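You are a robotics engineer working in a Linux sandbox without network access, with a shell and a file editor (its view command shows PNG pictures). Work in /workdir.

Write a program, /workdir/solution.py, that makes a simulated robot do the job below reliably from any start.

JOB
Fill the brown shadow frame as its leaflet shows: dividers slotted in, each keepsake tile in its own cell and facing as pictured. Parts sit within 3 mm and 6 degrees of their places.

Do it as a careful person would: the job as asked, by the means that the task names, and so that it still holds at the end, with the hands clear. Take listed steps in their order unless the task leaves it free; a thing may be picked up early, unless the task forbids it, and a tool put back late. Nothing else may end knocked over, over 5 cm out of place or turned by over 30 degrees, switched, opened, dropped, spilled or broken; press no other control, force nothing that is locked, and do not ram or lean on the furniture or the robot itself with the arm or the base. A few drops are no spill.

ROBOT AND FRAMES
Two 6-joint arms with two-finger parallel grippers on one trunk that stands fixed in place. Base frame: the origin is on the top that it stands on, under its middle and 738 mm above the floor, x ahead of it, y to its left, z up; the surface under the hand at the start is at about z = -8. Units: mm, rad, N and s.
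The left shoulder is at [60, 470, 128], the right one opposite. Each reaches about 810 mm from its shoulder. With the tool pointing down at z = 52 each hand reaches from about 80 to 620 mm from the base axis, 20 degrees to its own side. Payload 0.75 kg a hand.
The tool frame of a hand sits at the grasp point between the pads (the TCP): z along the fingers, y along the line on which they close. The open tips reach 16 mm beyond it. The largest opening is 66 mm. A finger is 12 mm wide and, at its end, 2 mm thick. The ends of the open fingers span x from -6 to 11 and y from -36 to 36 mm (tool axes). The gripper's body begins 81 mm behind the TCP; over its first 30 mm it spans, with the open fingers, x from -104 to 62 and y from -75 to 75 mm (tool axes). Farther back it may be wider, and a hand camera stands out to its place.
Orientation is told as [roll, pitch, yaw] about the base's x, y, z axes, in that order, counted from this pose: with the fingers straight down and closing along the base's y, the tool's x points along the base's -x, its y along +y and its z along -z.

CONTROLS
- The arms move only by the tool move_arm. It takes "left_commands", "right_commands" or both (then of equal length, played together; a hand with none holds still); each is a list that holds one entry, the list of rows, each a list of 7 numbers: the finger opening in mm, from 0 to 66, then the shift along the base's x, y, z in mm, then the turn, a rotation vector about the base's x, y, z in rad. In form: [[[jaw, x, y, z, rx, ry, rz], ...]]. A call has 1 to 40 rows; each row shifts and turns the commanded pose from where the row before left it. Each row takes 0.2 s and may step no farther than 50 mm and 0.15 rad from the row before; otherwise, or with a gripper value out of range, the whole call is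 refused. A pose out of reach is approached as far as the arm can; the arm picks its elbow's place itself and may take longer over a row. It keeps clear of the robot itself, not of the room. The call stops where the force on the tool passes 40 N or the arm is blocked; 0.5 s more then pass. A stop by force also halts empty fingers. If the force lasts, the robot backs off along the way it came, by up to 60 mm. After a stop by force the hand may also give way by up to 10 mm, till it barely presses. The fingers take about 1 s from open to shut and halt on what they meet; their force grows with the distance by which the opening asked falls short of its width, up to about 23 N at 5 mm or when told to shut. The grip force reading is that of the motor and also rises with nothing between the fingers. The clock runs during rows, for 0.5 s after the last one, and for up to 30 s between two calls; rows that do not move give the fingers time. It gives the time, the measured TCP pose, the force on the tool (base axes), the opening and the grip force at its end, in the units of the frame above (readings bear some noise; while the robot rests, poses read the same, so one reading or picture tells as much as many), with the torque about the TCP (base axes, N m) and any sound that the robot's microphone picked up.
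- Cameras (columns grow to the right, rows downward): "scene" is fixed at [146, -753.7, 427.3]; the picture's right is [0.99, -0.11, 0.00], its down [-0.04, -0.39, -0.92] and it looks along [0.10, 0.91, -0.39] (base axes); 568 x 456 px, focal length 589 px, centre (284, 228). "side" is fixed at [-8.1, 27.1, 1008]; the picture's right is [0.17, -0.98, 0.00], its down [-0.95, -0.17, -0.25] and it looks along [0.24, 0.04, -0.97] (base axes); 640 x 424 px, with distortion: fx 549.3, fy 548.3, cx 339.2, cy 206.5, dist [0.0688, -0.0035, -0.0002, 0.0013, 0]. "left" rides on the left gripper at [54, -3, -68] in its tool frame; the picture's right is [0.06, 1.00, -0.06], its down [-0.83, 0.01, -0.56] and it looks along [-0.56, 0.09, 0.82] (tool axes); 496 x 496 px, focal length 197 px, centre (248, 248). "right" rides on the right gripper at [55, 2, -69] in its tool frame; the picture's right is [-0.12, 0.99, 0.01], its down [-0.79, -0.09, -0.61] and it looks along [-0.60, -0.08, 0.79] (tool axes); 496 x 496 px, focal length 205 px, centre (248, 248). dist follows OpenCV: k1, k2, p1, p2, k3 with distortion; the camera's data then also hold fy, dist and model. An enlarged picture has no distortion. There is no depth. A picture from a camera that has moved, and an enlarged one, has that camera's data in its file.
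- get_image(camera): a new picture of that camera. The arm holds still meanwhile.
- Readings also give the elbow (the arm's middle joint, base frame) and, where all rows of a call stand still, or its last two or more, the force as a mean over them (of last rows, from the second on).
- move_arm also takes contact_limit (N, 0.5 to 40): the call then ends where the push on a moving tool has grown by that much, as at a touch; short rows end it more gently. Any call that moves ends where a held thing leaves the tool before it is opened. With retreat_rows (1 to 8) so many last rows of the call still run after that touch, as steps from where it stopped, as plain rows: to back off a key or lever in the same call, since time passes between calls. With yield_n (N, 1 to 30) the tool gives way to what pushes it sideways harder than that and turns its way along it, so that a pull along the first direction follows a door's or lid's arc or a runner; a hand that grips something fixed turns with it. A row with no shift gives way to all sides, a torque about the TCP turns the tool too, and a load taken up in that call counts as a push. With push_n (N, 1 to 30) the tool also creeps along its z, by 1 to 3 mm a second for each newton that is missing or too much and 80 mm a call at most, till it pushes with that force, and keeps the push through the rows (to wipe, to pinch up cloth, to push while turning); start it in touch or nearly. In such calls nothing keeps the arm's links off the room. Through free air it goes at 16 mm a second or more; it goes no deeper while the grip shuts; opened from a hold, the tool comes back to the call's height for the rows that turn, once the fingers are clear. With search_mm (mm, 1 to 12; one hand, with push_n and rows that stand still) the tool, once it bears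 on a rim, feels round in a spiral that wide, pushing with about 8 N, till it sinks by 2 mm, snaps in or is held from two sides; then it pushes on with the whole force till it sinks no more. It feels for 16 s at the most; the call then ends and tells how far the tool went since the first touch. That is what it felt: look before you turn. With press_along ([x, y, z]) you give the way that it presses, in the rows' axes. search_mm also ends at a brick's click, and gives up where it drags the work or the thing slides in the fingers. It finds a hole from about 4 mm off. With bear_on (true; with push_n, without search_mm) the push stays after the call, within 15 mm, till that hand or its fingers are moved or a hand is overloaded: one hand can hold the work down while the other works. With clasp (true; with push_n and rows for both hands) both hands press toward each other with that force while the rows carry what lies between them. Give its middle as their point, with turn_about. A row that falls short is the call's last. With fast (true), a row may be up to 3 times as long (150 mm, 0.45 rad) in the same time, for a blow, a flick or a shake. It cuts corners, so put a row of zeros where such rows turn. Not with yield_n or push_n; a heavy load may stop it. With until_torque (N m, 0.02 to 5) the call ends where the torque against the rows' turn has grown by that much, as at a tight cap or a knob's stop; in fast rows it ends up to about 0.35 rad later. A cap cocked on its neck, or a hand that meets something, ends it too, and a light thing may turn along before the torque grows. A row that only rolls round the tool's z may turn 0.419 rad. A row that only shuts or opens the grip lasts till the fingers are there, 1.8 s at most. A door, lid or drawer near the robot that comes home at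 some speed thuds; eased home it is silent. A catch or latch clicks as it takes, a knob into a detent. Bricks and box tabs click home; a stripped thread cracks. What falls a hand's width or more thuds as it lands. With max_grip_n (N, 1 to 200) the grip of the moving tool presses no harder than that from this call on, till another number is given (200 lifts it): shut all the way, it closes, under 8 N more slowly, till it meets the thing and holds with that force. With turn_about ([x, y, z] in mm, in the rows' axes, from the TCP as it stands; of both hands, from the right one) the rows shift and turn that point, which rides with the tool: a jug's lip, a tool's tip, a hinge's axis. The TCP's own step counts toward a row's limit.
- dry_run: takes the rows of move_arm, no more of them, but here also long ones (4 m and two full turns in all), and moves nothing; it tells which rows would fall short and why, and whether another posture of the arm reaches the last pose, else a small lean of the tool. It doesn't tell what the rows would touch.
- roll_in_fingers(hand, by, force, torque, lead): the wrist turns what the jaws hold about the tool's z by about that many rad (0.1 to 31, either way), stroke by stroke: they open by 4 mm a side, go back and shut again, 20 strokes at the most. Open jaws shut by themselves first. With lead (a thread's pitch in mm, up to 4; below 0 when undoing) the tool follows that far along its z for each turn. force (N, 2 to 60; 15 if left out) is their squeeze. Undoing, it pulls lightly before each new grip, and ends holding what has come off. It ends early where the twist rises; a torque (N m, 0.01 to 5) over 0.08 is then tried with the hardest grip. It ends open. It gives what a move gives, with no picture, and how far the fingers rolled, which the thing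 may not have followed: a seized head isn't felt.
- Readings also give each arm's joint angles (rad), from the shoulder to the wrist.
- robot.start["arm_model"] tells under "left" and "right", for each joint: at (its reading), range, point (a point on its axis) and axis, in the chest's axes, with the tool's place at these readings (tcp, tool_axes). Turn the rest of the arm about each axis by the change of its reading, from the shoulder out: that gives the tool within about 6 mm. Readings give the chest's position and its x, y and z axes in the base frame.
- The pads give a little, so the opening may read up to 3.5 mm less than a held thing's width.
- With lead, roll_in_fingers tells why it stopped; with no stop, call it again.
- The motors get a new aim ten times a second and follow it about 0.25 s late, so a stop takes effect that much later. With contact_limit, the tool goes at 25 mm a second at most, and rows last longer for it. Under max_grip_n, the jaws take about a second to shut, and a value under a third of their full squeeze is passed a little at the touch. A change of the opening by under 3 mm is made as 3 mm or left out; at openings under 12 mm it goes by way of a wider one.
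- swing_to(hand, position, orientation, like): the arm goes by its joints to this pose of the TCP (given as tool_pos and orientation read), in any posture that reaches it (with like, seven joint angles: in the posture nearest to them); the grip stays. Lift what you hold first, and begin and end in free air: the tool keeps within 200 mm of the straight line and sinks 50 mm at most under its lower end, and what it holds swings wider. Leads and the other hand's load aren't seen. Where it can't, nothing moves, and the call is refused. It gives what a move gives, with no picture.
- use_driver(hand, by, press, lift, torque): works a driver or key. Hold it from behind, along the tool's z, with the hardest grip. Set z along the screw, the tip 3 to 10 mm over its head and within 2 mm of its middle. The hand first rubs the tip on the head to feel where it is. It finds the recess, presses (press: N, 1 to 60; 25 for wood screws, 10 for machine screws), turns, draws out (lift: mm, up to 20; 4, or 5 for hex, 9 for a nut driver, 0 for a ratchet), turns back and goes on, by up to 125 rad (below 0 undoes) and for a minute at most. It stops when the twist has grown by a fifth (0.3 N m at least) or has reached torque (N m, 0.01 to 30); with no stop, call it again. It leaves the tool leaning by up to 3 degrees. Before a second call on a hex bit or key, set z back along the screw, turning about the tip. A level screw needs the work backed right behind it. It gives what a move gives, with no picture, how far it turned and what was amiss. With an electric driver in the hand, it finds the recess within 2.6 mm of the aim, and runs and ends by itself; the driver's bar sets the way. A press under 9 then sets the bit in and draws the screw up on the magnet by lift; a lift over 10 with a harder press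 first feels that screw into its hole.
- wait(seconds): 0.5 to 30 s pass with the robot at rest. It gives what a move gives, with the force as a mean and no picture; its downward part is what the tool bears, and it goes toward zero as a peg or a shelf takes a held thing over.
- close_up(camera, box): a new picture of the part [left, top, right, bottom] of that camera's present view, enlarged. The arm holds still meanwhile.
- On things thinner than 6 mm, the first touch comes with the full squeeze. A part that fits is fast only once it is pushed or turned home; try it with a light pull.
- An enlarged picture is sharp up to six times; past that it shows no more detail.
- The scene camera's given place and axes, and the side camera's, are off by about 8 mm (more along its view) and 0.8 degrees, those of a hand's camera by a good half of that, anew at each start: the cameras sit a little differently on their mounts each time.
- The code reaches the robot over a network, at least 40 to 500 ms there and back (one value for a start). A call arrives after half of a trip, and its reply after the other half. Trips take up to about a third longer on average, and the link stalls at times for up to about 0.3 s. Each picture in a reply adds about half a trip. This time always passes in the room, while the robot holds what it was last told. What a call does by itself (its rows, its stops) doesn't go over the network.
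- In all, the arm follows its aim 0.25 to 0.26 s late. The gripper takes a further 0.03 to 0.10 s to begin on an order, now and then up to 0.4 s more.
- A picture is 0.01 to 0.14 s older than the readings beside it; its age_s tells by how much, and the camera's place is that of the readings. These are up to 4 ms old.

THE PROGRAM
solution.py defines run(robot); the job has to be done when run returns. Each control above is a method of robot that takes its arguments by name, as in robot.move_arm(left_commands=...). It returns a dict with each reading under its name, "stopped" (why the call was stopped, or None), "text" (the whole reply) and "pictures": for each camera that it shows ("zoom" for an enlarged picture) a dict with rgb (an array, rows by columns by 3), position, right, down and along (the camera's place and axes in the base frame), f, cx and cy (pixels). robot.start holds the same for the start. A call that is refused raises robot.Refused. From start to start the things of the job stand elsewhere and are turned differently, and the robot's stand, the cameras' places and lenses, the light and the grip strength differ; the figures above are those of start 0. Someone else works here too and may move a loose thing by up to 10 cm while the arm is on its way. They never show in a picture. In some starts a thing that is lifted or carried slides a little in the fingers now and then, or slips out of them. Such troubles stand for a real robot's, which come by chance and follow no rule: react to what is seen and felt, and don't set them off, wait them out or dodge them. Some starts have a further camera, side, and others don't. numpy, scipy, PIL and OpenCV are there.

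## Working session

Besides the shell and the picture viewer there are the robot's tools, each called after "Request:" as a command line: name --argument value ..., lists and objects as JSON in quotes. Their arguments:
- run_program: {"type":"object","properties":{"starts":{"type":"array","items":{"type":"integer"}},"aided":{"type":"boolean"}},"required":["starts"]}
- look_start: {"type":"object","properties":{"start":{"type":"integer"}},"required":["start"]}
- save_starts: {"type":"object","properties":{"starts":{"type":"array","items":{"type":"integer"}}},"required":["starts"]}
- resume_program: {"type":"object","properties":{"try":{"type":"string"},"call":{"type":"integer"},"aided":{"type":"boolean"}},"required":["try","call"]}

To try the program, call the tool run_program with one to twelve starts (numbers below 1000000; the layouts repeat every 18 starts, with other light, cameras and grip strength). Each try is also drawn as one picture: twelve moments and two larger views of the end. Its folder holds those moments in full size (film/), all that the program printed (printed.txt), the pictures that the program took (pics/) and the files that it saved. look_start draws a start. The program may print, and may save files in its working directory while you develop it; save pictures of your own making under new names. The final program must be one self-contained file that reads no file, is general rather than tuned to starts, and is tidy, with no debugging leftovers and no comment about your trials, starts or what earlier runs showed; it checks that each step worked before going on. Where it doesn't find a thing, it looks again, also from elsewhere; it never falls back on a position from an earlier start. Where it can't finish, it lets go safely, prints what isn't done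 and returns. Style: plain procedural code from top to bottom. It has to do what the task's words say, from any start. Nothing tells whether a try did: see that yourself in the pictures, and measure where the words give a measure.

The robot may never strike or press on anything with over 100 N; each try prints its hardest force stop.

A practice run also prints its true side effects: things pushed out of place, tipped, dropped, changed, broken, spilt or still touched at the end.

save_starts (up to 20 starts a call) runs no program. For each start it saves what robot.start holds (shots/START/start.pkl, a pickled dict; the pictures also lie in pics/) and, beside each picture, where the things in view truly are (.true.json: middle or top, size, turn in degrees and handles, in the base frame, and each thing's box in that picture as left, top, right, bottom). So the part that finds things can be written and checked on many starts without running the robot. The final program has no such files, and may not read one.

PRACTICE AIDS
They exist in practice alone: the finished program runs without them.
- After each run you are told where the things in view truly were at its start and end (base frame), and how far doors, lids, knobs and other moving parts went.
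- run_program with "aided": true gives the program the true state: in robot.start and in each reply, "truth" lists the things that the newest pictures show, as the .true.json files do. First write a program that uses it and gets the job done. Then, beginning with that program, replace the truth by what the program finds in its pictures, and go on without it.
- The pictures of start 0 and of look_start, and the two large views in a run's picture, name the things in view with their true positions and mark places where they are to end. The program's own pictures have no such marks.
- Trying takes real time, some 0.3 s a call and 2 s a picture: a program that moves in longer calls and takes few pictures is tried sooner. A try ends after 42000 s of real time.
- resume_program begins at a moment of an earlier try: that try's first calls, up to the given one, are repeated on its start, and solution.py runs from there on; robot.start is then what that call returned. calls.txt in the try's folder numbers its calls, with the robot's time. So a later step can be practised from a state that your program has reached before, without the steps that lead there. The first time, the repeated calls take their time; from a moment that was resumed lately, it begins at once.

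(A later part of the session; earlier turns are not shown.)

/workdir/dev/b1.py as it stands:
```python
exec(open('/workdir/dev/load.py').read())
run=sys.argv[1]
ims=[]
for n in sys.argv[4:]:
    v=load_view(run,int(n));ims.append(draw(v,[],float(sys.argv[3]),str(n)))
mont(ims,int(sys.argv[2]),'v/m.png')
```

Request:
run_program --starts '[2,5,8,12,10,11,13,14,15,16,17]'

```text
start 2: the program ran to its end; ended at 1362 s after 638 calls; force stops 0; side effects: none; picture: runs/033_start2/film.png
truly, at the start (base frame, mm): shadow frame middle [329.0, 18.0, 7.0], turned -87.0 degrees; long divider middle [143.0, 287.0, 13.0], turned -85.0 degrees; short divider middle [238.0, 283.0, 13.0], turned 115.0 degrees; long divider middle [203.0, 270.0, 13.0], turned -89.0 degrees; short divider middle [278.0, 288.0, 13.0], turned 97.0 degrees; toy truck tile middle [160.0, 17.0, 12.0], turned -121.0 degrees; thread spool tile middle [221.0, -190.0, 15.0], turned 18.0 degrees; heart tile middle [470.0, -302.0, 11.0], turned 97.0 degrees; star tile middle [359.0, -381.0, 11.0], turned 41.0 degrees; photo block tile middle [434.0, -169.0, 11.0], turned -161.0 degrees; frame leaflet middle [554.0, 118.0, 123.0], turned -76.0 degrees; divider stand middle [218.0, 281.0, 2.0], turned -83.0 degrees; pink album page middle [287.0, -511.0, 14.0], turned -104.0 degrees; title cover middle [375.0, -534.0, 13.0], turned -104.0 degrees
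truly, at the end (base frame, mm): shadow frame middle [328.0, 19.0, 7.0], turned -87.0 degrees; long divider middle [350.0, 20.0, 10.0], turned -87.0 degrees; short divider middle [236.0, 302.0, 9.0], turned 118.0 degrees; long divider middle [305.0, 17.0, 10.0], turned -87.0 degrees; short divider middle [329.0, -10.0, 10.0], turned -177.0 degrees; toy truck tile middle [160.0, 17.0, 12.0], turned -121.0 degrees; thread spool tile middle [221.0, -190.0, 15.0], turned 18.0 degrees; heart tile middle [470.0, -302.0, 11.0], turned 97.0 degrees; star tile middle [359.0, -381.0, 11.0], turned 41.0 degrees; photo block tile middle [434.0, -169.0, 11.0], turned -161.0 degrees; divider stand middle [211.0, 306.0, 2.0], turned -83.0 degrees; pink album page middle [287.0, -511.0, 14.0], turned -104.0 degrees; title cover middle [375.0, -534.0, 13.0], turned -104.0 degrees; yellow album page middle [463.0, -556.0, 14.0], turned -104.0 degrees; page rest middle [356.0, -607.0, 2.0], turned -104.0 degrees; back cover middle [250.0, -657.0, 30.0], turned -104.0 degrees
Not in the frame: short divider, spool tile, heart tile, truck tile, star tile, photo tile.
r loL..~? stLr stLr stLr loL.? shL..? shLr shL[STOP stopped in row 4 (left hand): the h]r shLr shLr shLr shLr shLr shLr shLr shLr shL[STOP stopped in row 4 (left hand): the h]r shL pics 118 cpu 391

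start 5: the program ran to its end; ended at 1227 s after 664 calls; force stops 1, the hardest at 42 N; side effects: none; picture: runs/033_start5/film.png
truly, at the start (base frame, mm): shadow frame middle [170.0, 111.0, 10.0], turned -105.0 degrees; long divider middle [267.0, 342.0, 16.0], turned -86.0 degrees; short divider middle [352.0, 327.0, 16.0], turned 88.0 degrees; long divider middle [313.0, 328.0, 16.0], turned -92.0 degrees; short divider middle [391.0, 325.0, 16.0], turned 88.0 degrees; toy truck tile middle [163.0, -121.0, 15.0], turned -90.0 degrees; thread spool tile middle [336.0, -352.0, 17.0], turned -114.0 degrees; heart tile middle [412.0, -250.0, 14.0], turned -101.0 degrees; star tile middle [257.0, -138.0, 14.0], turned -178.0 degrees; photo block tile middle [36.0, -180.0, 14.0], turned -141.0 degrees; frame leaflet middle [494.0, 29.0, 122.0], turned -94.0 degrees; divider stand middle [332.0, 328.0, 5.0], turned -92.0 degrees
truly, at the end (base frame, mm): shadow frame middle [169.0, 111.0, 10.0], turned -104.0 degrees; long divider middle [148.0, 117.0, 13.0], turned -104.0 degrees; short divider middle [176.0, 138.0, 13.0], turned 166.0 degrees; long divider middle [191.0, 106.0, 13.0], turned -104.0 degrees; short divider middle [163.0, 84.0, 13.0], turned 166.0 degrees; toy truck tile middle [169.0, 111.0, 20.0], turned 76.0 degrees; thread spool tile middle [113.0, 68.0, 22.0], turned -104.0 degrees; heart tile middle [140.0, 176.0, 19.0], turned 76.0 degrees; star tile middle [198.0, 46.0, 19.0], turned 76.0 degrees; photo block tile middle [225.0, 155.0, 19.0], turned 76.0 degrees; divider stand middle [331.0, 334.0, 5.0], turned -94.0 degrees; title cover middle [327.0, -487.0, 14.0], turned -93.0 degrees; pink album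 page middle [227.0, -482.0, 15.0], turned -93.0 degrees; yellow album page middle [426.0, -491.0, 15.0], turned -93.0 degrees; page rest middle [323.0, -564.0, 5.0], turned -93.0 degrees; back cover middle [221.0, -638.0, 31.0], turned -93.0 degrees
The frame is filled as its leaflet shows.
r loL.? stL[STOP stopped in row 2 (left hand): the f]r stLr loL.? shL.? shL.? heRv heL.? spR.? trL..? phR......? stR stR.? pics 150 cpu 207

start 8: the program ran to its end; ended at 1512 s after 826 calls; force stops 0; side effects: none; picture: runs/033_start8/film.png
truly, at the start (base frame, mm): shadow frame middle [191.0, -27.0, 8.0], turned 173.0 degrees; long divider middle [274.0, 214.0, 13.0], turned -79.0 degrees; short divider middle [334.0, 229.0, 13.0], turned 109.0 degrees; long divider middle [314.0, 220.0, 13.0], turned -79.0 degrees; short divider middle [396.0, 243.0, 13.0], turned 107.0 degrees; toy truck tile middle [350.0, -161.0, 12.0], turned 120.0 degrees; thread spool tile middle [384.0, -390.0, 15.0], turned -48.0 degrees; heart tile middle [57.0, -152.0, 11.0], turned 45.0 degrees; star tile middle [174.0, -291.0, 11.0], turned -94.0 degrees; photo block tile middle [304.0, -255.0, 11.0], turned 109.0 degrees; divider stand middle [338.0, 226.0, 2.0], turned -73.0 degrees; frame leaflet middle [570.0, 74.0, 116.0], turned -82.0 degrees; pink album page middle [316.0, -533.0, 14.0], turned -124.0 degrees
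truly, at the end (base frame, mm): shadow frame middle [189.0, -29.0, 8.0], turned 174.0 degrees; long divider middle [191.0, -7.0, 10.0], turned -6.0 degrees; short divider middle [160.0, -26.0, 10.0], turned -96.0 degrees; long divider middle [186.0, -52.0, 10.0], turned -6.0 degrees; short divider middle [217.0, -32.0, 10.0], turned 84.0 degrees; toy truck tile middle [187.0, -30.0, 17.0], turned 174.0 degrees; thread spool tile middle [240.0, -80.0, 20.0], turned -6.0 degrees; heart tile middle [127.0, -68.0, 16.0], turned 174.0 degrees; star tile middle [249.0, 9.0, 16.0], turned 173.0 degrees; photo block tile middle [137.0, 22.0, 16.0], turned 174.0 degrees; divider stand middle [337.0, 264.0, 2.0], turned -93.0 degrees; pink album page middle [316.0, -533.0, 14.0], turned -124.0 degrees; title cover middle [387.0, -581.0, 12.0], turned -124.0 degrees; back cover middle [234.0, -653.0, 30.0], turned -124.0 degrees; page rest middle [346.0, -641.0, 2.0], turned -124.0 degrees; yellow album page middle [458.0, -630.0, 14.0], turned -124.0 degrees
The frame is filled as its leaflet shows.
r stLr stLr stLr stLr loL.? stLr stLr loL.? shL.~? shLr shL[STOP stopped in row 14 (left hand): the ]vr shL.? heR.? spR.? trR.? phR.? stR[STOP stopped in row 5 (right hand): the ]v stR.? pics 162 cpu 331

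start 12: the program ran to its end; ended at 881 s after 434 calls; force stops 0; side effects: none; picture: runs/033_start12/film.png
truly, at the start (base frame, mm): shadow frame middle [334.0, 45.0, 6.0], turned -80.0 degrees; long divider middle [111.0, 236.0, 11.0], turned -86.0 degrees; short divider middle [183.0, 237.0, 11.0], turned -94.0 degrees; long divider middle [144.0, 237.0, 11.0], turned -80.0 degrees; short divider middle [221.0, 243.0, 11.0], turned 100.0 degrees; toy truck tile middle [408.0, -264.0, 10.0], turned 118.0 degrees; thread spool tile middle [171.0, -303.0, 13.0], turned 135.0 degrees; heart tile middle [309.0, -116.0, 9.0], turned 53.0 degrees; star tile middle [317.0, -333.0, 9.0], turned 106.0 degrees; photo block tile middle [107.0, 57.0, 9.0], turned -82.0 degrees; frame leaflet middle [535.0, 55.0, 118.0], turned -78.0 degrees; divider stand middle [164.0, 233.0, 0.0], turned -80.0 degrees; pink album page middle [352.0, -524.0, 12.0], turned -115.0 degrees
truly, at the end (base frame, mm): shadow frame middle [334.0, 44.0, 6.0], turned -80.0 degrees; long divider middle [119.0, 280.0, 6.0], turned -99.0 degrees; short divider middle [187.0, 248.0, 11.0], turned -96.0 degrees; long divider middle [356.0, 48.0, 8.0], turned -80.0 degrees; short divider middle [227.0, 253.0, 11.0], turned 97.0 degrees; toy truck tile middle [408.0, -264.0, 10.0], turned 118.0 degrees; thread spool tile middle [171.0, -303.0, 13.0], turned 135.0 degrees; heart tile middle [309.0, -116.0, 9.0], turned 53.0 degrees; star tile middle [317.0, -333.0, 9.0], turned 106.0 degrees; photo block tile middle [107.0, 57.0, 9.0], turned -82.0 degrees; pink album page middle [352.0, -524.0, 12.0], turned -115.0 degrees; divider stand middle [168.0, 246.0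, 0.0], turned -83.0 degrees; title cover middle [431.0, -562.0, 11.0], turned -115.0 degrees; back cover middle [292.0, -649.0, 28.0], turned -115.0 degrees; page rest middle [402.0, -625.0, 1.0], turned -115.0 degrees; yellow album page middle [511.0, -600.0, 12.0], turned -115.0 degrees
Not in the frame: long divider, short divider, short divider, spool tile, heart tile, truck tile, star tile, photo tile.
r loL.? stLr stLr loLr loLr loLr loL[STOP None ["left hand out of reach, appr]r loL[STOP None ["left hand out of reach, appr]r loL[DRY left hand would fall short: row 3, 4]r loLr loLr loL[DRY left hand would fall short: row 3, 4]r loL pics 82 cpu 322

start 10: the program ran to its end; ended at 998 s after 514 calls; force stops 0; side effects: none; picture: runs/033_start10/film.png
truly, at the start (base frame, mm): shadow frame middle [174.0, 26.0, 7.0], turned -85.0 degrees; long divider middle [8.0, 243.0, 12.0], turned -66.0 degrees; short divider middle [91.0, 274.0, 12.0], turned 113.0 degrees; long divider middle [30.0, 266.0, 12.0], turned -70.0 degrees; short divider middle [125.0, 289.0, 12.0], turned 113.0 degrees; toy truck tile middle [214.0, -189.0, 11.0], turned 4.0 degrees; thread spool tile middle [37.0, -251.0, 14.0], turned 124.0 degrees; heart tile middle [306.0, -373.0, 10.0], turned -101.0 degrees; star tile middle [290.0, -179.0, 10.0], turned -50.0 degrees; photo block tile middle [72.0, -167.0, 10.0], turned -136.0 degrees; frame leaflet middle [468.0, 1.0, 121.0], turned -75.0 degrees; divider stand middle [73.0, 267.0, 2.0], turned -67.0 degrees
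truly, at the end (base frame, mm): shadow frame middle [170.0, 21.0, 7.0], turned -85.0 degrees; long divider middle [191.0, 23.0, 9.0], turned -85.0 degrees; short divider middle [167.0, 48.0, 9.0], turned -175.0 degrees; long divider middle [148.0, 19.0, 9.0], turned -85.0 degrees; short divider middle [172.0, -5.0, 9.0], turned -175.0 degrees; toy truck tile middle [169.0, 22.0, 16.0], turned 95.0 degrees; thread spool tile middle [133.0, -36.0, 18.0], turned 95.0 degrees; heart tile middle [123.0, 70.0, 15.0], turned 96.0 degrees; star tile middle [216.0, -28.0, 15.0], turned 95.0 degrees; photo block tile middle [206.0, 79.0, 15.0], turned 95.0 degrees; yellow album page middle [352.0, -530.0, 14.0], turned -71.0 degrees; title cover middle [269.0, -560.0, 12.0], turned -71.0 degrees; pink album page middle [185.0, -589.0, 14.0], turned -71.0 degrees; divider stand middle [73.0, 267.0, 2.0], turned -67.0 degrees; page rest middle [292.0, -627.0, 3.0], turned -71.0 degrees; green album page middle [400.0, -664.0, 14.0], turned -71.0 degrees
The frame is filled as its leaflet shows.
r loL.? loL.? shL.? shL.? heR.? spR.? trR.~? phR.? stR.? pics 117 cpu 158

start 11: the program ran to its end; ended at 1007 s after 540 calls; force stops 0; side effects: none; picture: runs/033_start11/film.png
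truly, at the start (base frame, mm): shadow frame middle [281.0, 55.0, 5.0], turned 84.0 degrees; long divider middle [239.0, 337.0, 11.0], turned -117.0 degrees; short divider middle [329.0, 302.0, 11.0], turned -133.0 degrees; long divider middle [277.0, 318.0, 11.0], turned -117.0 degrees; short divider middle [367.0, 283.0, 11.0], turned -131.0 degrees; toy truck tile middle [212.0, -218.0, 10.0], turned -86.0 degrees; thread spool tile middle [335.0, -334.0, 13.0], turned -58.0 degrees; heart tile middle [355.0, -160.0, 9.0], turned 152.0 degrees; star tile middle [293.0, -263.0, 9.0], turned 162.0 degrees; photo block tile middle [83.0, -66.0, 9.0], turned 169.0 degrees; frame leaflet middle [544.0, 112.0, 116.0], turned -87.0 degrees; divider stand middle [311.0, 312.0, 0.0], turned -117.0 degrees; pink album page middle [237.0, -504.0, 11.0], turned -101.0 degrees
truly, at the end (base frame, mm): shadow frame middle [278.0, 53.0, 5.0], turned 84.0 degrees; long divider middle [302.0, 51.0, 8.0], turned -96.0 degrees; short divider middle [274.0, 23.0, 8.0], turned 174.0 degrees; long divider middle [254.0, 56.0, 8.0], turned -96.0 degrees; short divider middle [281.0, 83.0, 8.0], turned 174.0 degrees; toy truck tile middle [278.0, 54.0, 15.0], turned 84.0 degrees; thread spool tile middle [223.0, -2.0, 18.0], turned -96.0 degrees; heart tile middle [236.0, 118.0, 14.0], turned 84.0 degrees; star tile middle [319.0, -13.0, 14.0], turned 84.0 degrees; photo block tile middle [333.0, 107.0, 14.0], turned 84.0 degrees; divider stand middle [311.0, 312.0, 0.0], turned -117.0 degrees; pink album page middle [237.0, -504.0, 11.0], turned -101.0 degrees; title cover middle [333.0, -523.0, 9.0], turned -101.0 degrees; yellow album page middle [429.0, -542.0, 11.0], turned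 -101.0 degrees; page rest middle [320.0, -592.0, 0.0], turned -101.0 degrees; back cover middle [210.0, -642.0, 27.0], turned -101.0 degrees
The frame is filled as its leaflet shows.
r loL.~? loL.? shL.? shL.? heR.? spR.? trR.? phL...~~? stR.~? pics 120 cpu 154

start 13: the program ran to its end; ended at 1083 s after 595 calls; force stops 0; side effects: none; picture: runs/033_start13/film.png
truly, at the start (base frame, mm): shadow frame middle [328.0, 3.0, 13.0], turned -84.0 degrees; long divider middle [192.0, 247.0, 18.0], turned -54.0 degrees; short divider middle [248.0, 295.0, 18.0], turned -58.0 degrees; long divider middle [220.0, 269.0, 18.0], turned -54.0 degrees; short divider middle [269.0, 308.0, 18.0], turned 125.0 degrees; toy truck tile middle [373.0, -226.0, 17.0], turned 67.0 degrees; thread spool tile middle [137.0, -175.0, 20.0], turned 97.0 degrees; heart tile middle [486.0, -289.0, 16.0], turned 136.0 degrees; star tile middle [149.0, -55.0, 16.0], turned 94.0 degrees; photo block tile middle [282.0, -379.0, 16.0], turned -94.0 degrees; frame leaflet middle [519.0, 87.0, 128.0], turned -84.0 degrees; divider stand middle [220.0, 274.0, 7.0], turned -55.0 degrees
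truly, at the end (base frame, mm): shadow frame middle [323.0, 2.0, 13.0], turned -85.0 degrees; long divider middle [300.0, 0.0, 15.0], turned -85.0 degrees; short divider middle [326.0, -27.0, 15.0], turned 5.0 degrees; long divider middle [346.0, 4.0, 15.0], turned -85.0 degrees; short divider middle [320.0, 30.0, 15.0], turned -175.0 degrees; toy truck tile middle [322.0, 1.0, 22.0], turned 95.0 degrees; thread spool tile middle [283.0, -60.0, 25.0], turned 95.0 degrees; heart tile middle [273.0, 54.0, 21.0], turned 95.0 degrees; star tile middle [372.0, -50.0, 21.0], turned 95.0 degrees; photo block tile middle [362.0, 63.0, 21.0], turned 95.0 degrees; pink album page middle [326.0, -504.0, 17.0], turned -108.0 degrees; divider stand middle [220.0, 274.0, 7.0], turned -55.0 degrees; title cover middle [413.0, -533.0, 16.0], turned -108.0 degrees; page rest middle [388.0, -607.0, 7.0], turned -108.0 degrees; yellow album page middle [500.0, -562.0, 17.0], turned -108.0 degrees; back cover middle [277.0, -652.0, 33.0], turned -108.0 degrees
The frame is filled as its leaflet shows.
r loL.~? loL.? shL.? shL.......? heR.? spR.? trR trR.? phR...? stR.? pics 141 cpu 178

start 14: the program ran to its end; ended at 1317 s after 653 calls; force stops 0; side effects: none; picture: runs/033_start14/film.png
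truly, at the start (base frame, mm): shadow frame middle [173.0, 32.0, 13.0], turned -5.0 degrees; long divider middle [109.0, 289.0, 19.0], turned -101.0 degrees; short divider middle [151.0, 244.0, 19.0], turned 72.0 degrees; long divider middle [136.0, 262.0, 19.0], turned -106.0 degrees; short divider middle [192.0, 230.0, 19.0], turned 72.0 degrees; toy truck tile middle [264.0, -168.0, 18.0], turned -178.0 degrees; thread spool tile middle [378.0, 92.0, 21.0], turned 80.0 degrees; heart tile middle [111.0, -173.0, 17.0], turned 166.0 degrees; star tile middle [263.0, -355.0, 17.0], turned -13.0 degrees; photo block tile middle [394.0, -148.0, 17.0], turned -80.0 degrees; pink album page middle [349.0, -491.0, 17.0], turned -93.0 degrees; title cover middle [440.0, -496.0, 16.0], turned -93.0 degrees; page rest middle [436.0, -572.0, 7.0], turned -93.0 degrees; yellow album page middle [530.0, -500.0, 17.0], turned -93.0 degrees; back cover middle [342.0, -643.0, 33.0], turned -93.0 degrees; frame leaflet middle [545.0, 116.0, 128.0], turned -96.0 degrees
truly, at the end (base frame, mm): shadow frame middle [169.0, 29.0, 13.0], turned -4.0 degrees; long divider middle [170.0, 54.0, 16.0], turned -4.0 degrees; short divider middle [138.0, 31.0, 16.0], turned 86.0 degrees; long divider middle [167.0, 5.0, 16.0], turned -4.0 degrees; short divider middle [199.0, 27.0, 16.0], turned 86.0 degrees; toy truck tile middle [169.0, 29.0, 23.0], turned -4.0 degrees; thread spool tile middle [110.0, 82.0, 26.0], turned -4.0 degrees; heart tile middle [232.0, 75.0, 22.0], turned -4.0 degrees; star tile middle [104.0, -16.0, 22.0], turned -4.0 degrees; photo block tile middle [226.0, -24.0, 22.0], turned -4.0 degrees; pink album page middle [349.0, -491.0, 17.0], turned -93.0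 degrees; title cover middle [440.0, -496.0, 16.0], turned -93.0 degrees; divider stand middle [126.0, 251.0, 7.0], turned -108.0 degrees; page rest middle [436.0, -572.0, 7.0], turned -93.0 degrees; yellow album page middle [530.0, -500.0, 17.0], turned -93.0 degrees; back cover middle [342.0, -643.0, 33.0], turned -93.0 degrees
The frame is filled as its leaflet shows.
r loL....? stLr loL..? shL.? shL.~? heRv heL.? spL.? trR[STOP stopped in row 6 (right hand): the ]v trR.? phR.? stR..? pics 137 cpu 191

start 15: the program ran to its end; ended at 1066 s after 577 calls; force stops 0; side effects: none; picture: runs/033_start15/film.png
truly, at the start (base frame, mm): shadow frame middle [214.0, 82.0, 5.0], turned -174.0 degrees; long divider middle [163.0, 283.0, 11.0], turned -52.0 degrees; short divider middle [215.0, 324.0, 11.0], turned 126.0 degrees; long divider middle [195.0, 307.0, 11.0], turned -52.0 degrees; short divider middle [254.0, 360.0, 11.0], turned 144.0 degrees; toy truck tile middle [205.0, -72.0, 10.0], turned -20.0 degrees; thread spool tile middle [289.0, -132.0, 12.0], turned 3.0 degrees; heart tile middle [53.0, -170.0, 9.0], turned -102.0 degrees; star tile middle [361.0, -49.0, 9.0], turned 144.0 degrees; photo block tile middle [375.0, -163.0, 9.0], turned 0.0 degrees; frame leaflet middle [498.0, 127.0, 124.0], turned -73.0 degrees; divider stand middle [208.0, 323.0, 0.0], turned -52.0 degrees
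truly, at the end (base frame, mm): shadow frame middle [212.0, 81.0, 5.0], turned -173.0 degrees; long divider middle [209.0, 103.0, 8.0], turned 7.0 degrees; short divider middle [239.0, 84.0, 8.0], turned 97.0 degrees; long divider middle [214.0, 59.0, 8.0], turned 7.0 degrees; short divider middle [183.0, 78.0, 8.0], turned 97.0 degrees; toy truck tile middle [210.0, 81.0, 15.0], turned 7.0 degrees; thread spool tile middle [150.0, 118.0, 17.0], turned 7.0 degrees; heart tile middle [261.0, 132.0, 14.0], turned 7.0 degrees; star tile middle [160.0, 30.0, 14.0], turned 7.0 degrees; photo block tile middle [271.0, 44.0, 14.0], turned 7.0 degrees; title cover middle [325.0, -467.0, 10.0], turned -49.0 degrees; yellow album page middle [400.0, -402.0, 11.0], turned -49.0 degrees; divider stand middle [207.0, 322.0, 0.0], turned -52.0 degrees; pink album page middle [250.0, -531.0, 11.0], turned -49.0 degrees; page rest middle [372.0, -521.0, 0.0], turned -49.0 degrees; teal album page middle [419.0, -576.0, 11.0], turned -49.0 degrees
The frame is filled as its leaflet shows.
r loL..~? loL.~? shL....? shL.? heR.? spR.? trL.? phR.? stR.? pics 125 cpu 168

start 16: the program ran to its end; ended at 1283 s after 617 calls; force stops 0; side effects: none; picture: runs/033_start16/film.png
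truly, at the start (base frame, mm): shadow frame middle [254.0, 66.0, 8.0], turned -78.0 degrees; long divider middle [-5.0, 265.0, 13.0], turned -106.0 degrees; short divider middle [56.0, 254.0, 13.0], turned 73.0 degrees; long divider middle [31.0, 254.0, 13.0], turned -106.0 degrees; short divider middle [92.0, 243.0, 13.0], turned 56.0 degrees; toy truck tile middle [280.0, -265.0, 12.0], turned -28.0 degrees; thread spool tile middle [274.0, -138.0, 14.0], turned 2.0 degrees; heart tile middle [165.0, -274.0, 11.0], turned 147.0 degrees; star tile middle [138.0, -39.0, 11.0], turned 148.0 degrees; photo block tile middle [9.0, -90.0, 11.0], turned 40.0 degrees; frame leaflet middle [407.0, 196.0, 120.0], turned -75.0 degrees; divider stand middle [38.0, 260.0, 3.0], turned -107.0 degrees
truly, at the end (base frame, mm): shadow frame middle [255.0, 50.0, 8.0], turned -77.0 degrees; long divider middle [235.0, 46.0, 10.0], turned -77.0 degrees; short divider middle [249.0, 76.0, 10.0], turned -167.0 degrees; long divider middle [276.0, 55.0, 10.0], turned -77.0 degrees; short divider middle [262.0, 24.0, 10.0], turned -167.0 degrees; toy truck tile middle [254.0, 51.0, 17.0], turned 103.0 degrees; thread spool tile middle [227.0, -12.0, 19.0], turned 103.0 degrees; heart tile middle [202.0, 93.0, 16.0], turned 103.0 degrees; star tile middle [309.0, 7.0, 16.0], turned 103.0 degrees; photo block tile middle [284.0, 112.0, 16.0], turned 103.0 degrees; title cover middle [343.0, -442.0, 12.0], turned -81.0 degrees; pink album page middle [259.0, -455.0, 13.0], turned -81.0 degrees; frame leaflet middle [407.0, 196.0, 120.0], turned -75.0 degrees; yellow album page middle [428.0, -429.0, 13.0], turned -81.0 degrees; page rest middle [355.0, -520.0, 3.0], turned -81.0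 degrees; back cover middle [282.0, -611.0, 29.0], turned -81.0 degrees
The frame is filled as its leaflet shows.
r loL..? loL.? shL...? shL.? heR.....? spR.? trR..~? phR..? stL.? pics 135 cpu 173

start 17: the program ran to its end; ended at 1265 s after 604 calls; force stops 0; side effects: none; picture: runs/033_start17/film.png
truly, at the start (base frame, mm): shadow frame middle [225.0, 49.0, 8.0], turned -99.0 degrees; long divider middle [165.0, 269.0, 13.0], turned -99.0 degrees; short divider middle [252.0, 234.0, 13.0], turned 80.0 degrees; long divider middle [203.0, 270.0, 13.0], turned -99.0 degrees; short divider middle [289.0, 227.0, 13.0], turned 80.0 degrees; toy truck tile middle [131.0, -320.0, 12.0], turned 97.0 degrees; thread spool tile middle [150.0, -199.0, 14.0], turned 136.0 degrees; heart tile middle [91.0, -30.0, 11.0], turned 178.0 degrees; star tile middle [217.0, -279.0, 11.0], turned 6.0 degrees; photo block tile middle [284.0, -106.0, 11.0], turned -63.0 degrees; frame leaflet middle [462.0, 18.0, 122.0], turned -91.0 degrees; divider stand middle [234.0, 237.0, 2.0], turned -100.0 degrees
truly, at the end (base frame, mm): shadow frame middle [212.0, 47.0, 8.0], turned -99.0 degrees; long divider middle [233.0, 44.0, 10.0], turned -99.0 degrees; short divider middle [208.0, 20.0, 10.0], turned 171.0 degrees; long divider middle [191.0, 50.0, 10.0], turned -99.0 degrees; short divider middle [216.0, 73.0, 10.0], turned 171.0 degrees; toy truck tile middle [211.0, 46.0, 17.0], turned 81.0 degrees; thread spool tile middle [161.0, 1.0, 19.0], turned 81.0 degrees; heart tile middle [179.0, 108.0, 16.0], turned 81.0 degrees; star tile middle [245.0, -13.0, 16.0], turned 81.0 degrees; photo block tile middle [262.0, 94.0, 16.0], turned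 81.0 degrees; pink album page middle [249.0, -505.0, 14.0], turned -100.0 degrees; title cover middle [344.0, -523.0, 13.0], turned -100.0 degrees; divider stand middle [232.0, 238.0, 2.0], turned -101.0 degrees; yellow album page middle [440.0, -540.0, 14.0], turned -100.0 degrees; page rest middle [331.0, -593.0, 3.0], turned -100.0 degrees; back cover middle [223.0, -647.0, 30.0], turned -100.0 degrees
The frame is filled as its leaflet shows.
r loL.? loL.? shL.? shL.? heL heL..? spR.? trR.? phR.? stR.? pics 129 cpu 162
```

```bash
cd /workdir; for s in 12 2; do echo "#### $s"; awk '/pick stroke/{f=1} f' runs/033_start$s/log.txt | grep -v "^    frame\|sight\|sink\|peck\|    hold" | cut -c1-150 | head -$((s==12?58:62)); done
```

```text
#### 12
== pick stroke left 6.6 [-28.91 -14.    -0.  ] 7
hover 40 0.81 245 [-0.51  0.55 -1.14  0.02 -0.12  0.07]
  stroke 10 [ 0.  -0.5  9.1] 62 61.3 [-0.05  0.75 -1.    0.13 -0.28 -0.21]
  stroke 18 [-1.1  1.7 18.6] 62 61.5 [ 0.01  0.65 -0.88  0.1  -0.3   0.02]
  stroke 23 [-1.   1.5 23.1] 62 61.5 [-0.03  0.57 -0.77  0.1  -0.41  0.09]
  stroke 25 [-0.9  0.6 24.4] 62 61.1 [ 0.01  0.77 -0.79  0.1  -0.4   0.09]
  stroke 26 [ 0.   0.1 23.6] 62 61.1 [-0.01  0.67 -0.78  0.1  -0.41  0.09]
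  stroke 28 [-1.1  0.3 25.3] 62 61.3 [-0.01  0.67 -0.78  0.1  -0.41  0.09]
  stroke 28 [ 1.   0.8 31.1] 58 58.8 [-0.63 -0.52 -0.64 -0.18 -0.33 -0.55]
  stroke 26 [ 0.8 -1.5 26.3] 53 56.3 [-0.44 -1.72 -0.54 -0.1  -0.58 -0.77]
  stroke 27 [ 0.2 -5.8 21.2] 49 51.2 [-0.19 -3.21 -0.33  0.03 -0.52 -0.43]
  stroke 30 [-0.4 -5.5 21.8] 45 46.8 [ 0.09 -3.32 -0.1   0.05 -0.51 -0.02]
  stroke 32 [-0.1 -6.6 26.1] 40 42.4 [ 0.12 -3.56  0.1  -0.04 -0.44  0.2 ]
  stroke 33 [-1.1 -7.5 23.9] 36 36.1 [ 0.19 -2.64  0.06 -0.14 -0.31  0.73]
  stroke 34 [-0.6 -4.8 25.6] 40 38.0 [ 0.47  1.61 -0.86  0.13 -0.59  0.43]
  stroke 35 [-1.2 -3.3 28.3] 45 43.5 [ 0.29  2.03 -1.1   0.28 -0.83  0.25]
relocate stand 41 0.7450075745582581 0.9331896551724138 [10.19 -5.92  0.17  0.02  0.04 -3.2 ]
  divider long False 50 0.73 744 [113.17 265.41  11.16]
  divider short False 40 0.8 593 [185.44 247.46  11.28]
  divider short False 29 0.62 341 [226.08 252.29  10.75]
== pick stroke left 7.3 [-28.91 -17.     0.  ] 4
hover 44 0.86 209 [-0.1   0.27 -0.66 -0.11 -0.    0.01]
  stroke 10 [ 0.  -1.5  3.2] 63 63.0 [ 0.04  2.56 -1.04 -0.1  -0.36 -0.18]
  stroke 20 [-0.3 -1.  12.2] 63 62.8 [ 0.17  2.65 -0.85 -0.1  -0.31 -0.19]
  stroke 27 [ 1.  -1.  19.1] 63 62.6 [ 0.27  2.64 -0.75 -0.1  -0.31 -0.19]
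  stroke 31 [ 1.1 -1.8 21.3] 63 62.6 [ 0.3   2.74 -0.77 -0.1  -0.31 -0.19]
  stroke 34 [ 0.9 -0.8 25.6] 63 62.4 [ 0.49  2.73 -0.46 -0.1  -0.31 -0.19]
  stroke 35 [ 0.5 -1.7 25.8] 63 62.4 [ 0.59  2.7  -0.46 -0.11 -0.2  -0.26]
  stroke 35 [ 0.7 -1.1 33.4] 59 57.5 [ 0.31  2.67 -0.16 -0.59 -0.03 -0.34]
  stroke 32 [ 0.7 -2.2 27.6] 55 53.8 [ 0.72  2.67 -0.48 -0.6   0.02 -0.01]
  stroke 32 [-0.3 -2.6 25.4] 51 49.8 [ 0.9   2.6  -0.54 -0.77  0.1  -0.12]
  stroke 33 [-0.1 -2.  25.1] 55 53.3 [ 1.12  4.03 -0.94 -0.07 -0.21  0.22]
  stroke 34 [ 0.9  0.3 29.3] 59 57.3 [ 1.25  5.04 -0.65 -0.29 -0.31  0.3 ]
relocate stand 45 0.72572261095047 0.908695652173913 [ 1.72 -0.15 -0.06 -0.05  0.01  0.12]
  divider short False 40 0.78 606 [185.24 249.38  12.06]
  divider short False 40 0.62 347 [226.03 254.24  11.38]
  divider long True 35 0.84 772 [117.31 281.19   6.75]
== pick long left 0.3 [ 74.01 -12.    10.63  90.     0.     0.  ]
hover 48 0.99 151 [ 0.07  0.49  1.   -0.02  0.18  0.37]
  pressing [1.2 0.3 1.5] [ 4.86 -0.53  9.99]
  pressing [ 0.4  0.  -2. ] [ 7.14 -1.01 18.67]
shut 0.0 21.3 [ -0.03   1.78 -19.91  -0.    -0.01   0.01]
relocate stand 49 0.7282972931861877 0.9154334038054969 [-0.14 -0.06  0.16  0.05 -0.06 -0.05]
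  divider short False 40 0.71 405 [185.   249.36  11.65]
  divider long True 36 0.84 565 [117.12 280.95   6.71]
== pick long left 0.3 [ 74.01 -12.    10.63  90.     0.     0.  ]
hover 52 0.96 138 [-0.31  0.28  0.92  0.25  0.15 -0.25]
  pressing [0.6 0.  1.5] [3.9  0.45 7.55]
  pressing [-0.9  0.3 -1.2] [ 5.66  0.86 13.25]
shut 0.0 21.3 [ -1.91   1.01 -14.25  -0.    -0.01   0.01]
relocate stand 53 0.7248039841651917 0.9051546391752577 [-0.09 -0.24 -0.03  0.01  0.15  0.04]
  divider short False 40 0.81 599 [184.74 249.33  12.64]
  divider long True 34 0.87 797 [117.25 280.86   7.54]
== pick long left 0.7 [ 74.01 -12.    10.63  90.     0.     0.  ]
hover 56 0.97 201 [-0.13  1.07  0.49  0.1   0.13 -0.31]
  pressing [0.  1.  1.1] [3.2  1.07 9.68]
  pressing [ 0.2  0.  -1.4] [ 4.98  0.69 17.17]
shut 0.0 21.3 [ -1.62   3.41 -17.48  -0.01  -0.01   0.  ]
#### 2
== pick stroke left 13.1 [-32.83  17.     0.  ] 7
hover 42 0.71 282 [-0.3   0.16 -1.12 -0.12 -0.   -0.05]
  stroke 10 [0.3 0.4 5.9] 63 63.2 [ 1.13 -0.88 -1.47  0.32  0.05 -0.06]
  stroke 20 [-0.3 -0.3 16.6] 63 63.0 [ 0.93 -1.11 -1.17  0.35  0.3   0.21]
  stroke 25 [ 0.1  0.2 20.5] 63 62.8 [ 0.93 -1.11 -1.16  0.34  0.32  0.1 ]
  stroke 28 [-0.1 -0.4 26.3] 63 62.5 [ 0.94 -1.36 -1.    0.45  0.44  0.11]
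  stroke 29 [-0.4 -1.4 25.5] 63 62.5 [ 0.94 -1.36 -1.    0.44  0.46 -0.  ]
  stroke 30 [-0.1 -0.2 26.3] 63 62.5 [ 1.03 -1.33 -1.01  0.44  0.46 -0.  ]
  stroke 30 [ 1.3 -0.3 31.7] 59 60.2 [ 0.71 -0.36 -0.79  0.82  0.52  0.94]
  stroke 28 [ 2.9 -3.9 21.6] 55 57.8 [ 0.53  0.76 -1.13  0.59  0.41  1.17]
  stroke 30 [ 3.6 -7.5 21.8] 51 49.8 [ 0.16  0.47 -0.98  0.42  0.43  1.31]
  stroke 33 [ 4.  -6.5 24. ] 47 48.5 [ 0.09 -0.06 -1.19  0.78  0.36  1.53]
  stroke 34 [ 4.8 -7.8 25.6] 43 45.0 [ 0.24 -1.05 -1.62  1.14  0.22  1.68]
  stroke 35 [ 4.5 -5.9 27.5] 39 40.8 [ 0.51 -2.63 -2.16  1.51  0.16  1.34]
  stroke 35 [ 1.7 -2.9 25.9] 43 41.5 [ 0.44 -5.77 -2.35  1.09  0.39  0.07]
  stroke 35 [-0.1 -1.2 28.9] 47 45.0 [ 0.1  -7.2  -2.34  0.77  0.35 -0.3 ]
relocate stand 43 0.7028166055679321 0.9425051334702259 [10.51  3.49 -0.07  0.01  0.    1.78]
  divider long False 45 0.76 731 [197.12 295.87  14.06]
  divider short False 41 0.8 386 [271.24 300.91  12.78]
  divider short False 41 0.83 410 [231.09 294.19  12.67]
== pick stroke left 11.1 [-32.83 -14.     0.  ] 5
hover 46 0.79 247 [ 0.13  2.33  0.46  5.01 -0.63  0.16]
  stroke 10 [0.6 0.9 0.4] 62 62.5 [ 0.34  2.01 -0.   -0.23 -0.25  0.02]
  stroke 20 [ 1.6 -0.6 12.6] 62 62.2 [ 0.62  2.63  1.15 -0.28 -0.27 -0.09]
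  stroke 27 [ 0.5  0.2 18.1] 62 62.0 [ 0.73  2.72  1.24 -0.29 -0.25  0.03]
  stroke 32 [ 1.  -1.2 21.1] 62 62.0 [ 0.85  2.81  1.24 -0.29 -0.24  0.08]
  stroke 35 [-1.8  0.9 26.3] 62 62.0 [ 0.82  2.72  1.35 -0.24 -0.27  0.21]
  stroke 35 [-0.3 -0.5 25.3] 62 61.8 [ 0.85  2.92  1.32 -0.36 -0.28  0.2 ]
  stroke 36 [ 0.8 -1.8 32. ] 58 60.5 [ 0.59  1.2   1.23 -0.37 -0.19 -0.34]
  stroke 33 [ 1.9 -6.9 21.4] 53 53.8 [ 0.7  -2.16  1.61 -0.4  -0.45  0.02]
  stroke 36 [-0.1 -6.4 27.1] 49 51.0 [ 1.08 -2.1   1.81 -0.39 -0.16  0.26]
  stroke 36 [-0.2 -7.9 26.8] 44 46.8 [ 0.98 -3.29  2.07 -0.22  0.05  0.55]
  stroke 36 [-0.3 -6.8 28.3] 49 47.2 [ 1.82  0.12  1.52  0.01 -0.27  0.72]
  stroke 36 [-0.6 -5.4 23.5] 53 51.5 [ 1.94  0.94  1.55 -0.08 -0.25  0.81]
relocate stand 47 0.6010111570358276 0.8813559322033898 [ 6.21 -1.41  0.41  0.14 -0.03 -0.87]
  divider long False 46 0.78 783 [196.3  311.35  15.09]
  divider short False 41 0.81 481 [271.74 306.4   13.22]
  divider short True 33 0.96 420 [235.18 301.77   9.37]
== pick stroke left 6.3 [-32.83 -14.    -0.  ] 7
hover 50 0.74 247 [-0.2   0.48 -0.69  0.12  0.23  0.05]
  stroke 10 [ 0.3 -1.   0.5] 62 62.2 [ 0.44  2.27  0.96 -0.32 -0.17  0.06]
  stroke 20 [ 1.9 -1.6  8.4] 62 61.8 [ 0.42  2.56  1.52 -0.32 -0.17  0.06]
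  stroke 29 [-0.5 -1.2 18.2] 62 61.8 [ 0.52  2.67  1.71 -0.28 -0.13  0.28]
  stroke 34 [-0.2 -0.7 24.7] 62 61.5 [ 0.48  2.72  1.91 -0.45 -0.27  0.19]
  stroke 35 [-0.5 -0.8 30.4] 62 61.5 [ 0.41  2.83  1.88 -0.44 -0.28  0.13]
  stroke 33 [ 0.8  0.2 29.8] 62 61.2 [ 0.41  2.83  1.88 -0.44 -0.28  0.13]
  stroke 32 [ 0.  -2.  24.8] 58 60.2 [ 0.28  1.55  1.79 -0.45 -0.4  -0.23]
  stroke 33 [-1.3 -4.  27. ] 54 56.8 [ 0.09 -1.04  2.11 -0.37 -0.16 -0.02]
  stroke 33 [-0.2 -7.3 23.2] 50 52.8 [-0.31 -2.77  2.19 -0.11 -0.14  0.15]
  stroke 35 [-0.9 -6.8 26.6] 47 48.8 [ 0.03 -2.75  2.67 -0.19 -0.33  0.57]
  stroke 35 [-2.  -6.3 26.9] 43 43.0 [-0.24 -1.52  2.43 -0.41 -0.25  0.76]
  stroke 35 [-2.5 -4.6 26.1] 39 37.5 [ 0.1  -0.35  2.46 -0.54 -0.51  1.28]
  stroke 35 [ 0.8 -6.1 28.2] 43 40.0 [-0.29  0.31  2.14  0.28 -0.25  0.54]
  stroke 35 [ 0.1 -6.  29.2] 47 44.5 [ 0.15  0.75  2.    0.35 -0.46  0.69]
relocate stand 51 0.6020938158035278 0.8550420168067226 [ 8.19 -1.77  0.12 -0.06 -0.01 -1.38]
  divider long False 44 0.95 504 [198.67 337.16  15.7 ]
  divider short False 38 0.83 432 [272.28 312.76  13.67]
  divider short True 25 0.82 223 [237.29 309.15   4.89]
== pick long left 0.2 [ -3.7    0.    25.26   0.     0.   180.  ]
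hover 54 0.89 111 [ 1.25 -0.53 -1.22 -0.13 -0.23  0.07]
shut 2.2 3.0 [ 0.14 -0.36 -0.46  0.   -0.    0.  ]
  stand stays? 0.91 0.88
```

```bash
cd /workdir && grep "STOP\|DRY" runs/033_start12/log.txt | cut -c1-330; awk '/pick short/{f++} f>=2' runs/033_start2/log.txt | grep -v "relocate" | cut -c1-130 | head -42; python3 dev/b1.py runs/033_start2 3 0.9 75 76 80
```

```text
STOP None ["left hand out of reach, approached as far as the arm can: row 2 (row 2: the arm would meet the robot's body; short by 8.0 mm and 0.0 rad)"]
STOP None ["left hand out of reach, approached as far as the arm can: row 2 (row 2: the arm would meet the robot's body; short by 10.0 mm and 0.0 rad)"]
DRY left hand would fall short: row 3, 4 (row 3: the arm would meet the robot's body; short by 12.0 mm and 0.017 rad; no clear posture reaches the last pose from here)
DRY left hand would fall short: row 3, 4 (row 3: the arm would meet the robot's body; short by 8.0 mm and 0.0 rad; no clear posture reaches the last pose from here; it does with the tool turned by [0.035, 0.506, -0.122] rad about the base axes)
== pick short left 11.4 [  32.18    8.27   11.13   28.4  -111.23 -111.23]
hover 74 0.44 212 [ 0.98  0.03 -3.96 -0.82  1.57 -0.44]
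  divider short True 34 0.76 441 [232.67 307.67   7.82]
== pick short left 2.5 [  35.56   10.59   11.13   15.04 -119.66 -119.66]
hover 78 0.91 246 [ 0.38 -0.25  0.02 -2.99  0.13 -0.13]
  pressing [-7.5 -1.7 27. ] [-1.41 -4.42  5.63]
  pressing [0.  0.5 2.1] [-1.11 -4.51  6.03]
STOP stopped in row 4 (left hand): the held thing left the tool; the commanded pose is now the measured one []
shut 0.0 22.3 [-1.83 -0.24 -7.37 -0.   -0.01  0.01]
  divider short True 39 0.8 247 [232.7  306.5    3.11]
== pick short left 7.5 [  32.18    8.27   11.13   28.4  -111.23 -111.23]
hover 82 0.49 202 [ 0.53 -0.04  0.14 -0.17  0.06 -0.69]
  pressing [ 5.1 -2.8 33.8] [ 5.46 -3.01  9.87]
  pressing [-0.8 -0.1  1.1] [ 5.06 -2.82 10.78]
shut 8.0 22.3 [  0.89   0.26 -12.16  -0.    -0.01  -0.01]
  divider short True 43 0.81 241 [232.39 306.73   3.14]
== pick short left 7.4 [  32.18    8.27   11.13   28.4  -111.23 -111.23]
hover 86 0.5 201 [ 0.66  0.34  0.01 -0.14 -0.01 -0.91]
  pressing [ 4.9 -2.1 33.7] [ 5.84 -3.67  9.68]
  pressing [-0.4 -1.2  4.7] [ 5.66 -3.86 10.49]
shut 8.0 22.3 [ -0.39   0.36 -12.48  -0.02  -0.01  -0.  ]
  divider short True 40 0.82 240 [231.96 306.57   3.02]
== pick short left 9.0 [  32.18    8.27   11.13   28.4  -111.23 -111.23]
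hover 90 0.5 192 [ 0.82  0.43  0.44  0.1   0.04 -0.52]
  pressing [ 7.4 -2.5 36.8] [ 7.6  -4.07 10.97]
  pressing [ 0.6 -2.6  4.6] [ 7.3  -3.77 11.88]
shut 7.8 22.3 [ -0.26   0.51 -14.35  -0.01  -0.03  -0.  ]
  divider short True 40 0.74 435 [231.55 307.04   6.96]
== pick short left 3.1 [  32.18    8.27   11.13   28.4  -111.23 -111.23]
hover 94 0.95 226 [ 0.42  0.63  0.26 -4.99  0.12 -0.44]
  pressing [-5.9 -6.9 27.5] [-1.47 -7.2   7.12]
  pressing [ 0.2  0.7 -0.7] [-1.77 -6.51  8.14]
shut 0.0 22.3 [  0.08  -0.41 -10.55  -0.01  -0.     0.01]
  divider short True 39 0.8 255 [232.81 308.54   2.32]
== pick short left 8.5 [  32.18    8.27   11.13   28.4  -111.23 -111.23]
hover 98 0.42 203 [ 0.62  1.44  0.31 -0.24 -0.03 -0.61]
  divider short True 36 0.75 443 [232.97 308.44   7.84]
== pick short left 3.8 [  32.18    8.27   11.13   28.4  -111.23 -111.23]
hover 102 0.96 227 [ 0.51 -0.15 -0.45 -4.9   0.12 -0.43]
  pressing [-5.3 -7.4 25.9] [-2.11 -6.48  6.97]
  pressing [ 0.7 -0.5  1.6] [-1.71 -6.39  7.68]
shut 0.0 22.3 [ -0.18  -0.53 -10.07  -0.01  -0.01   0.01]
```

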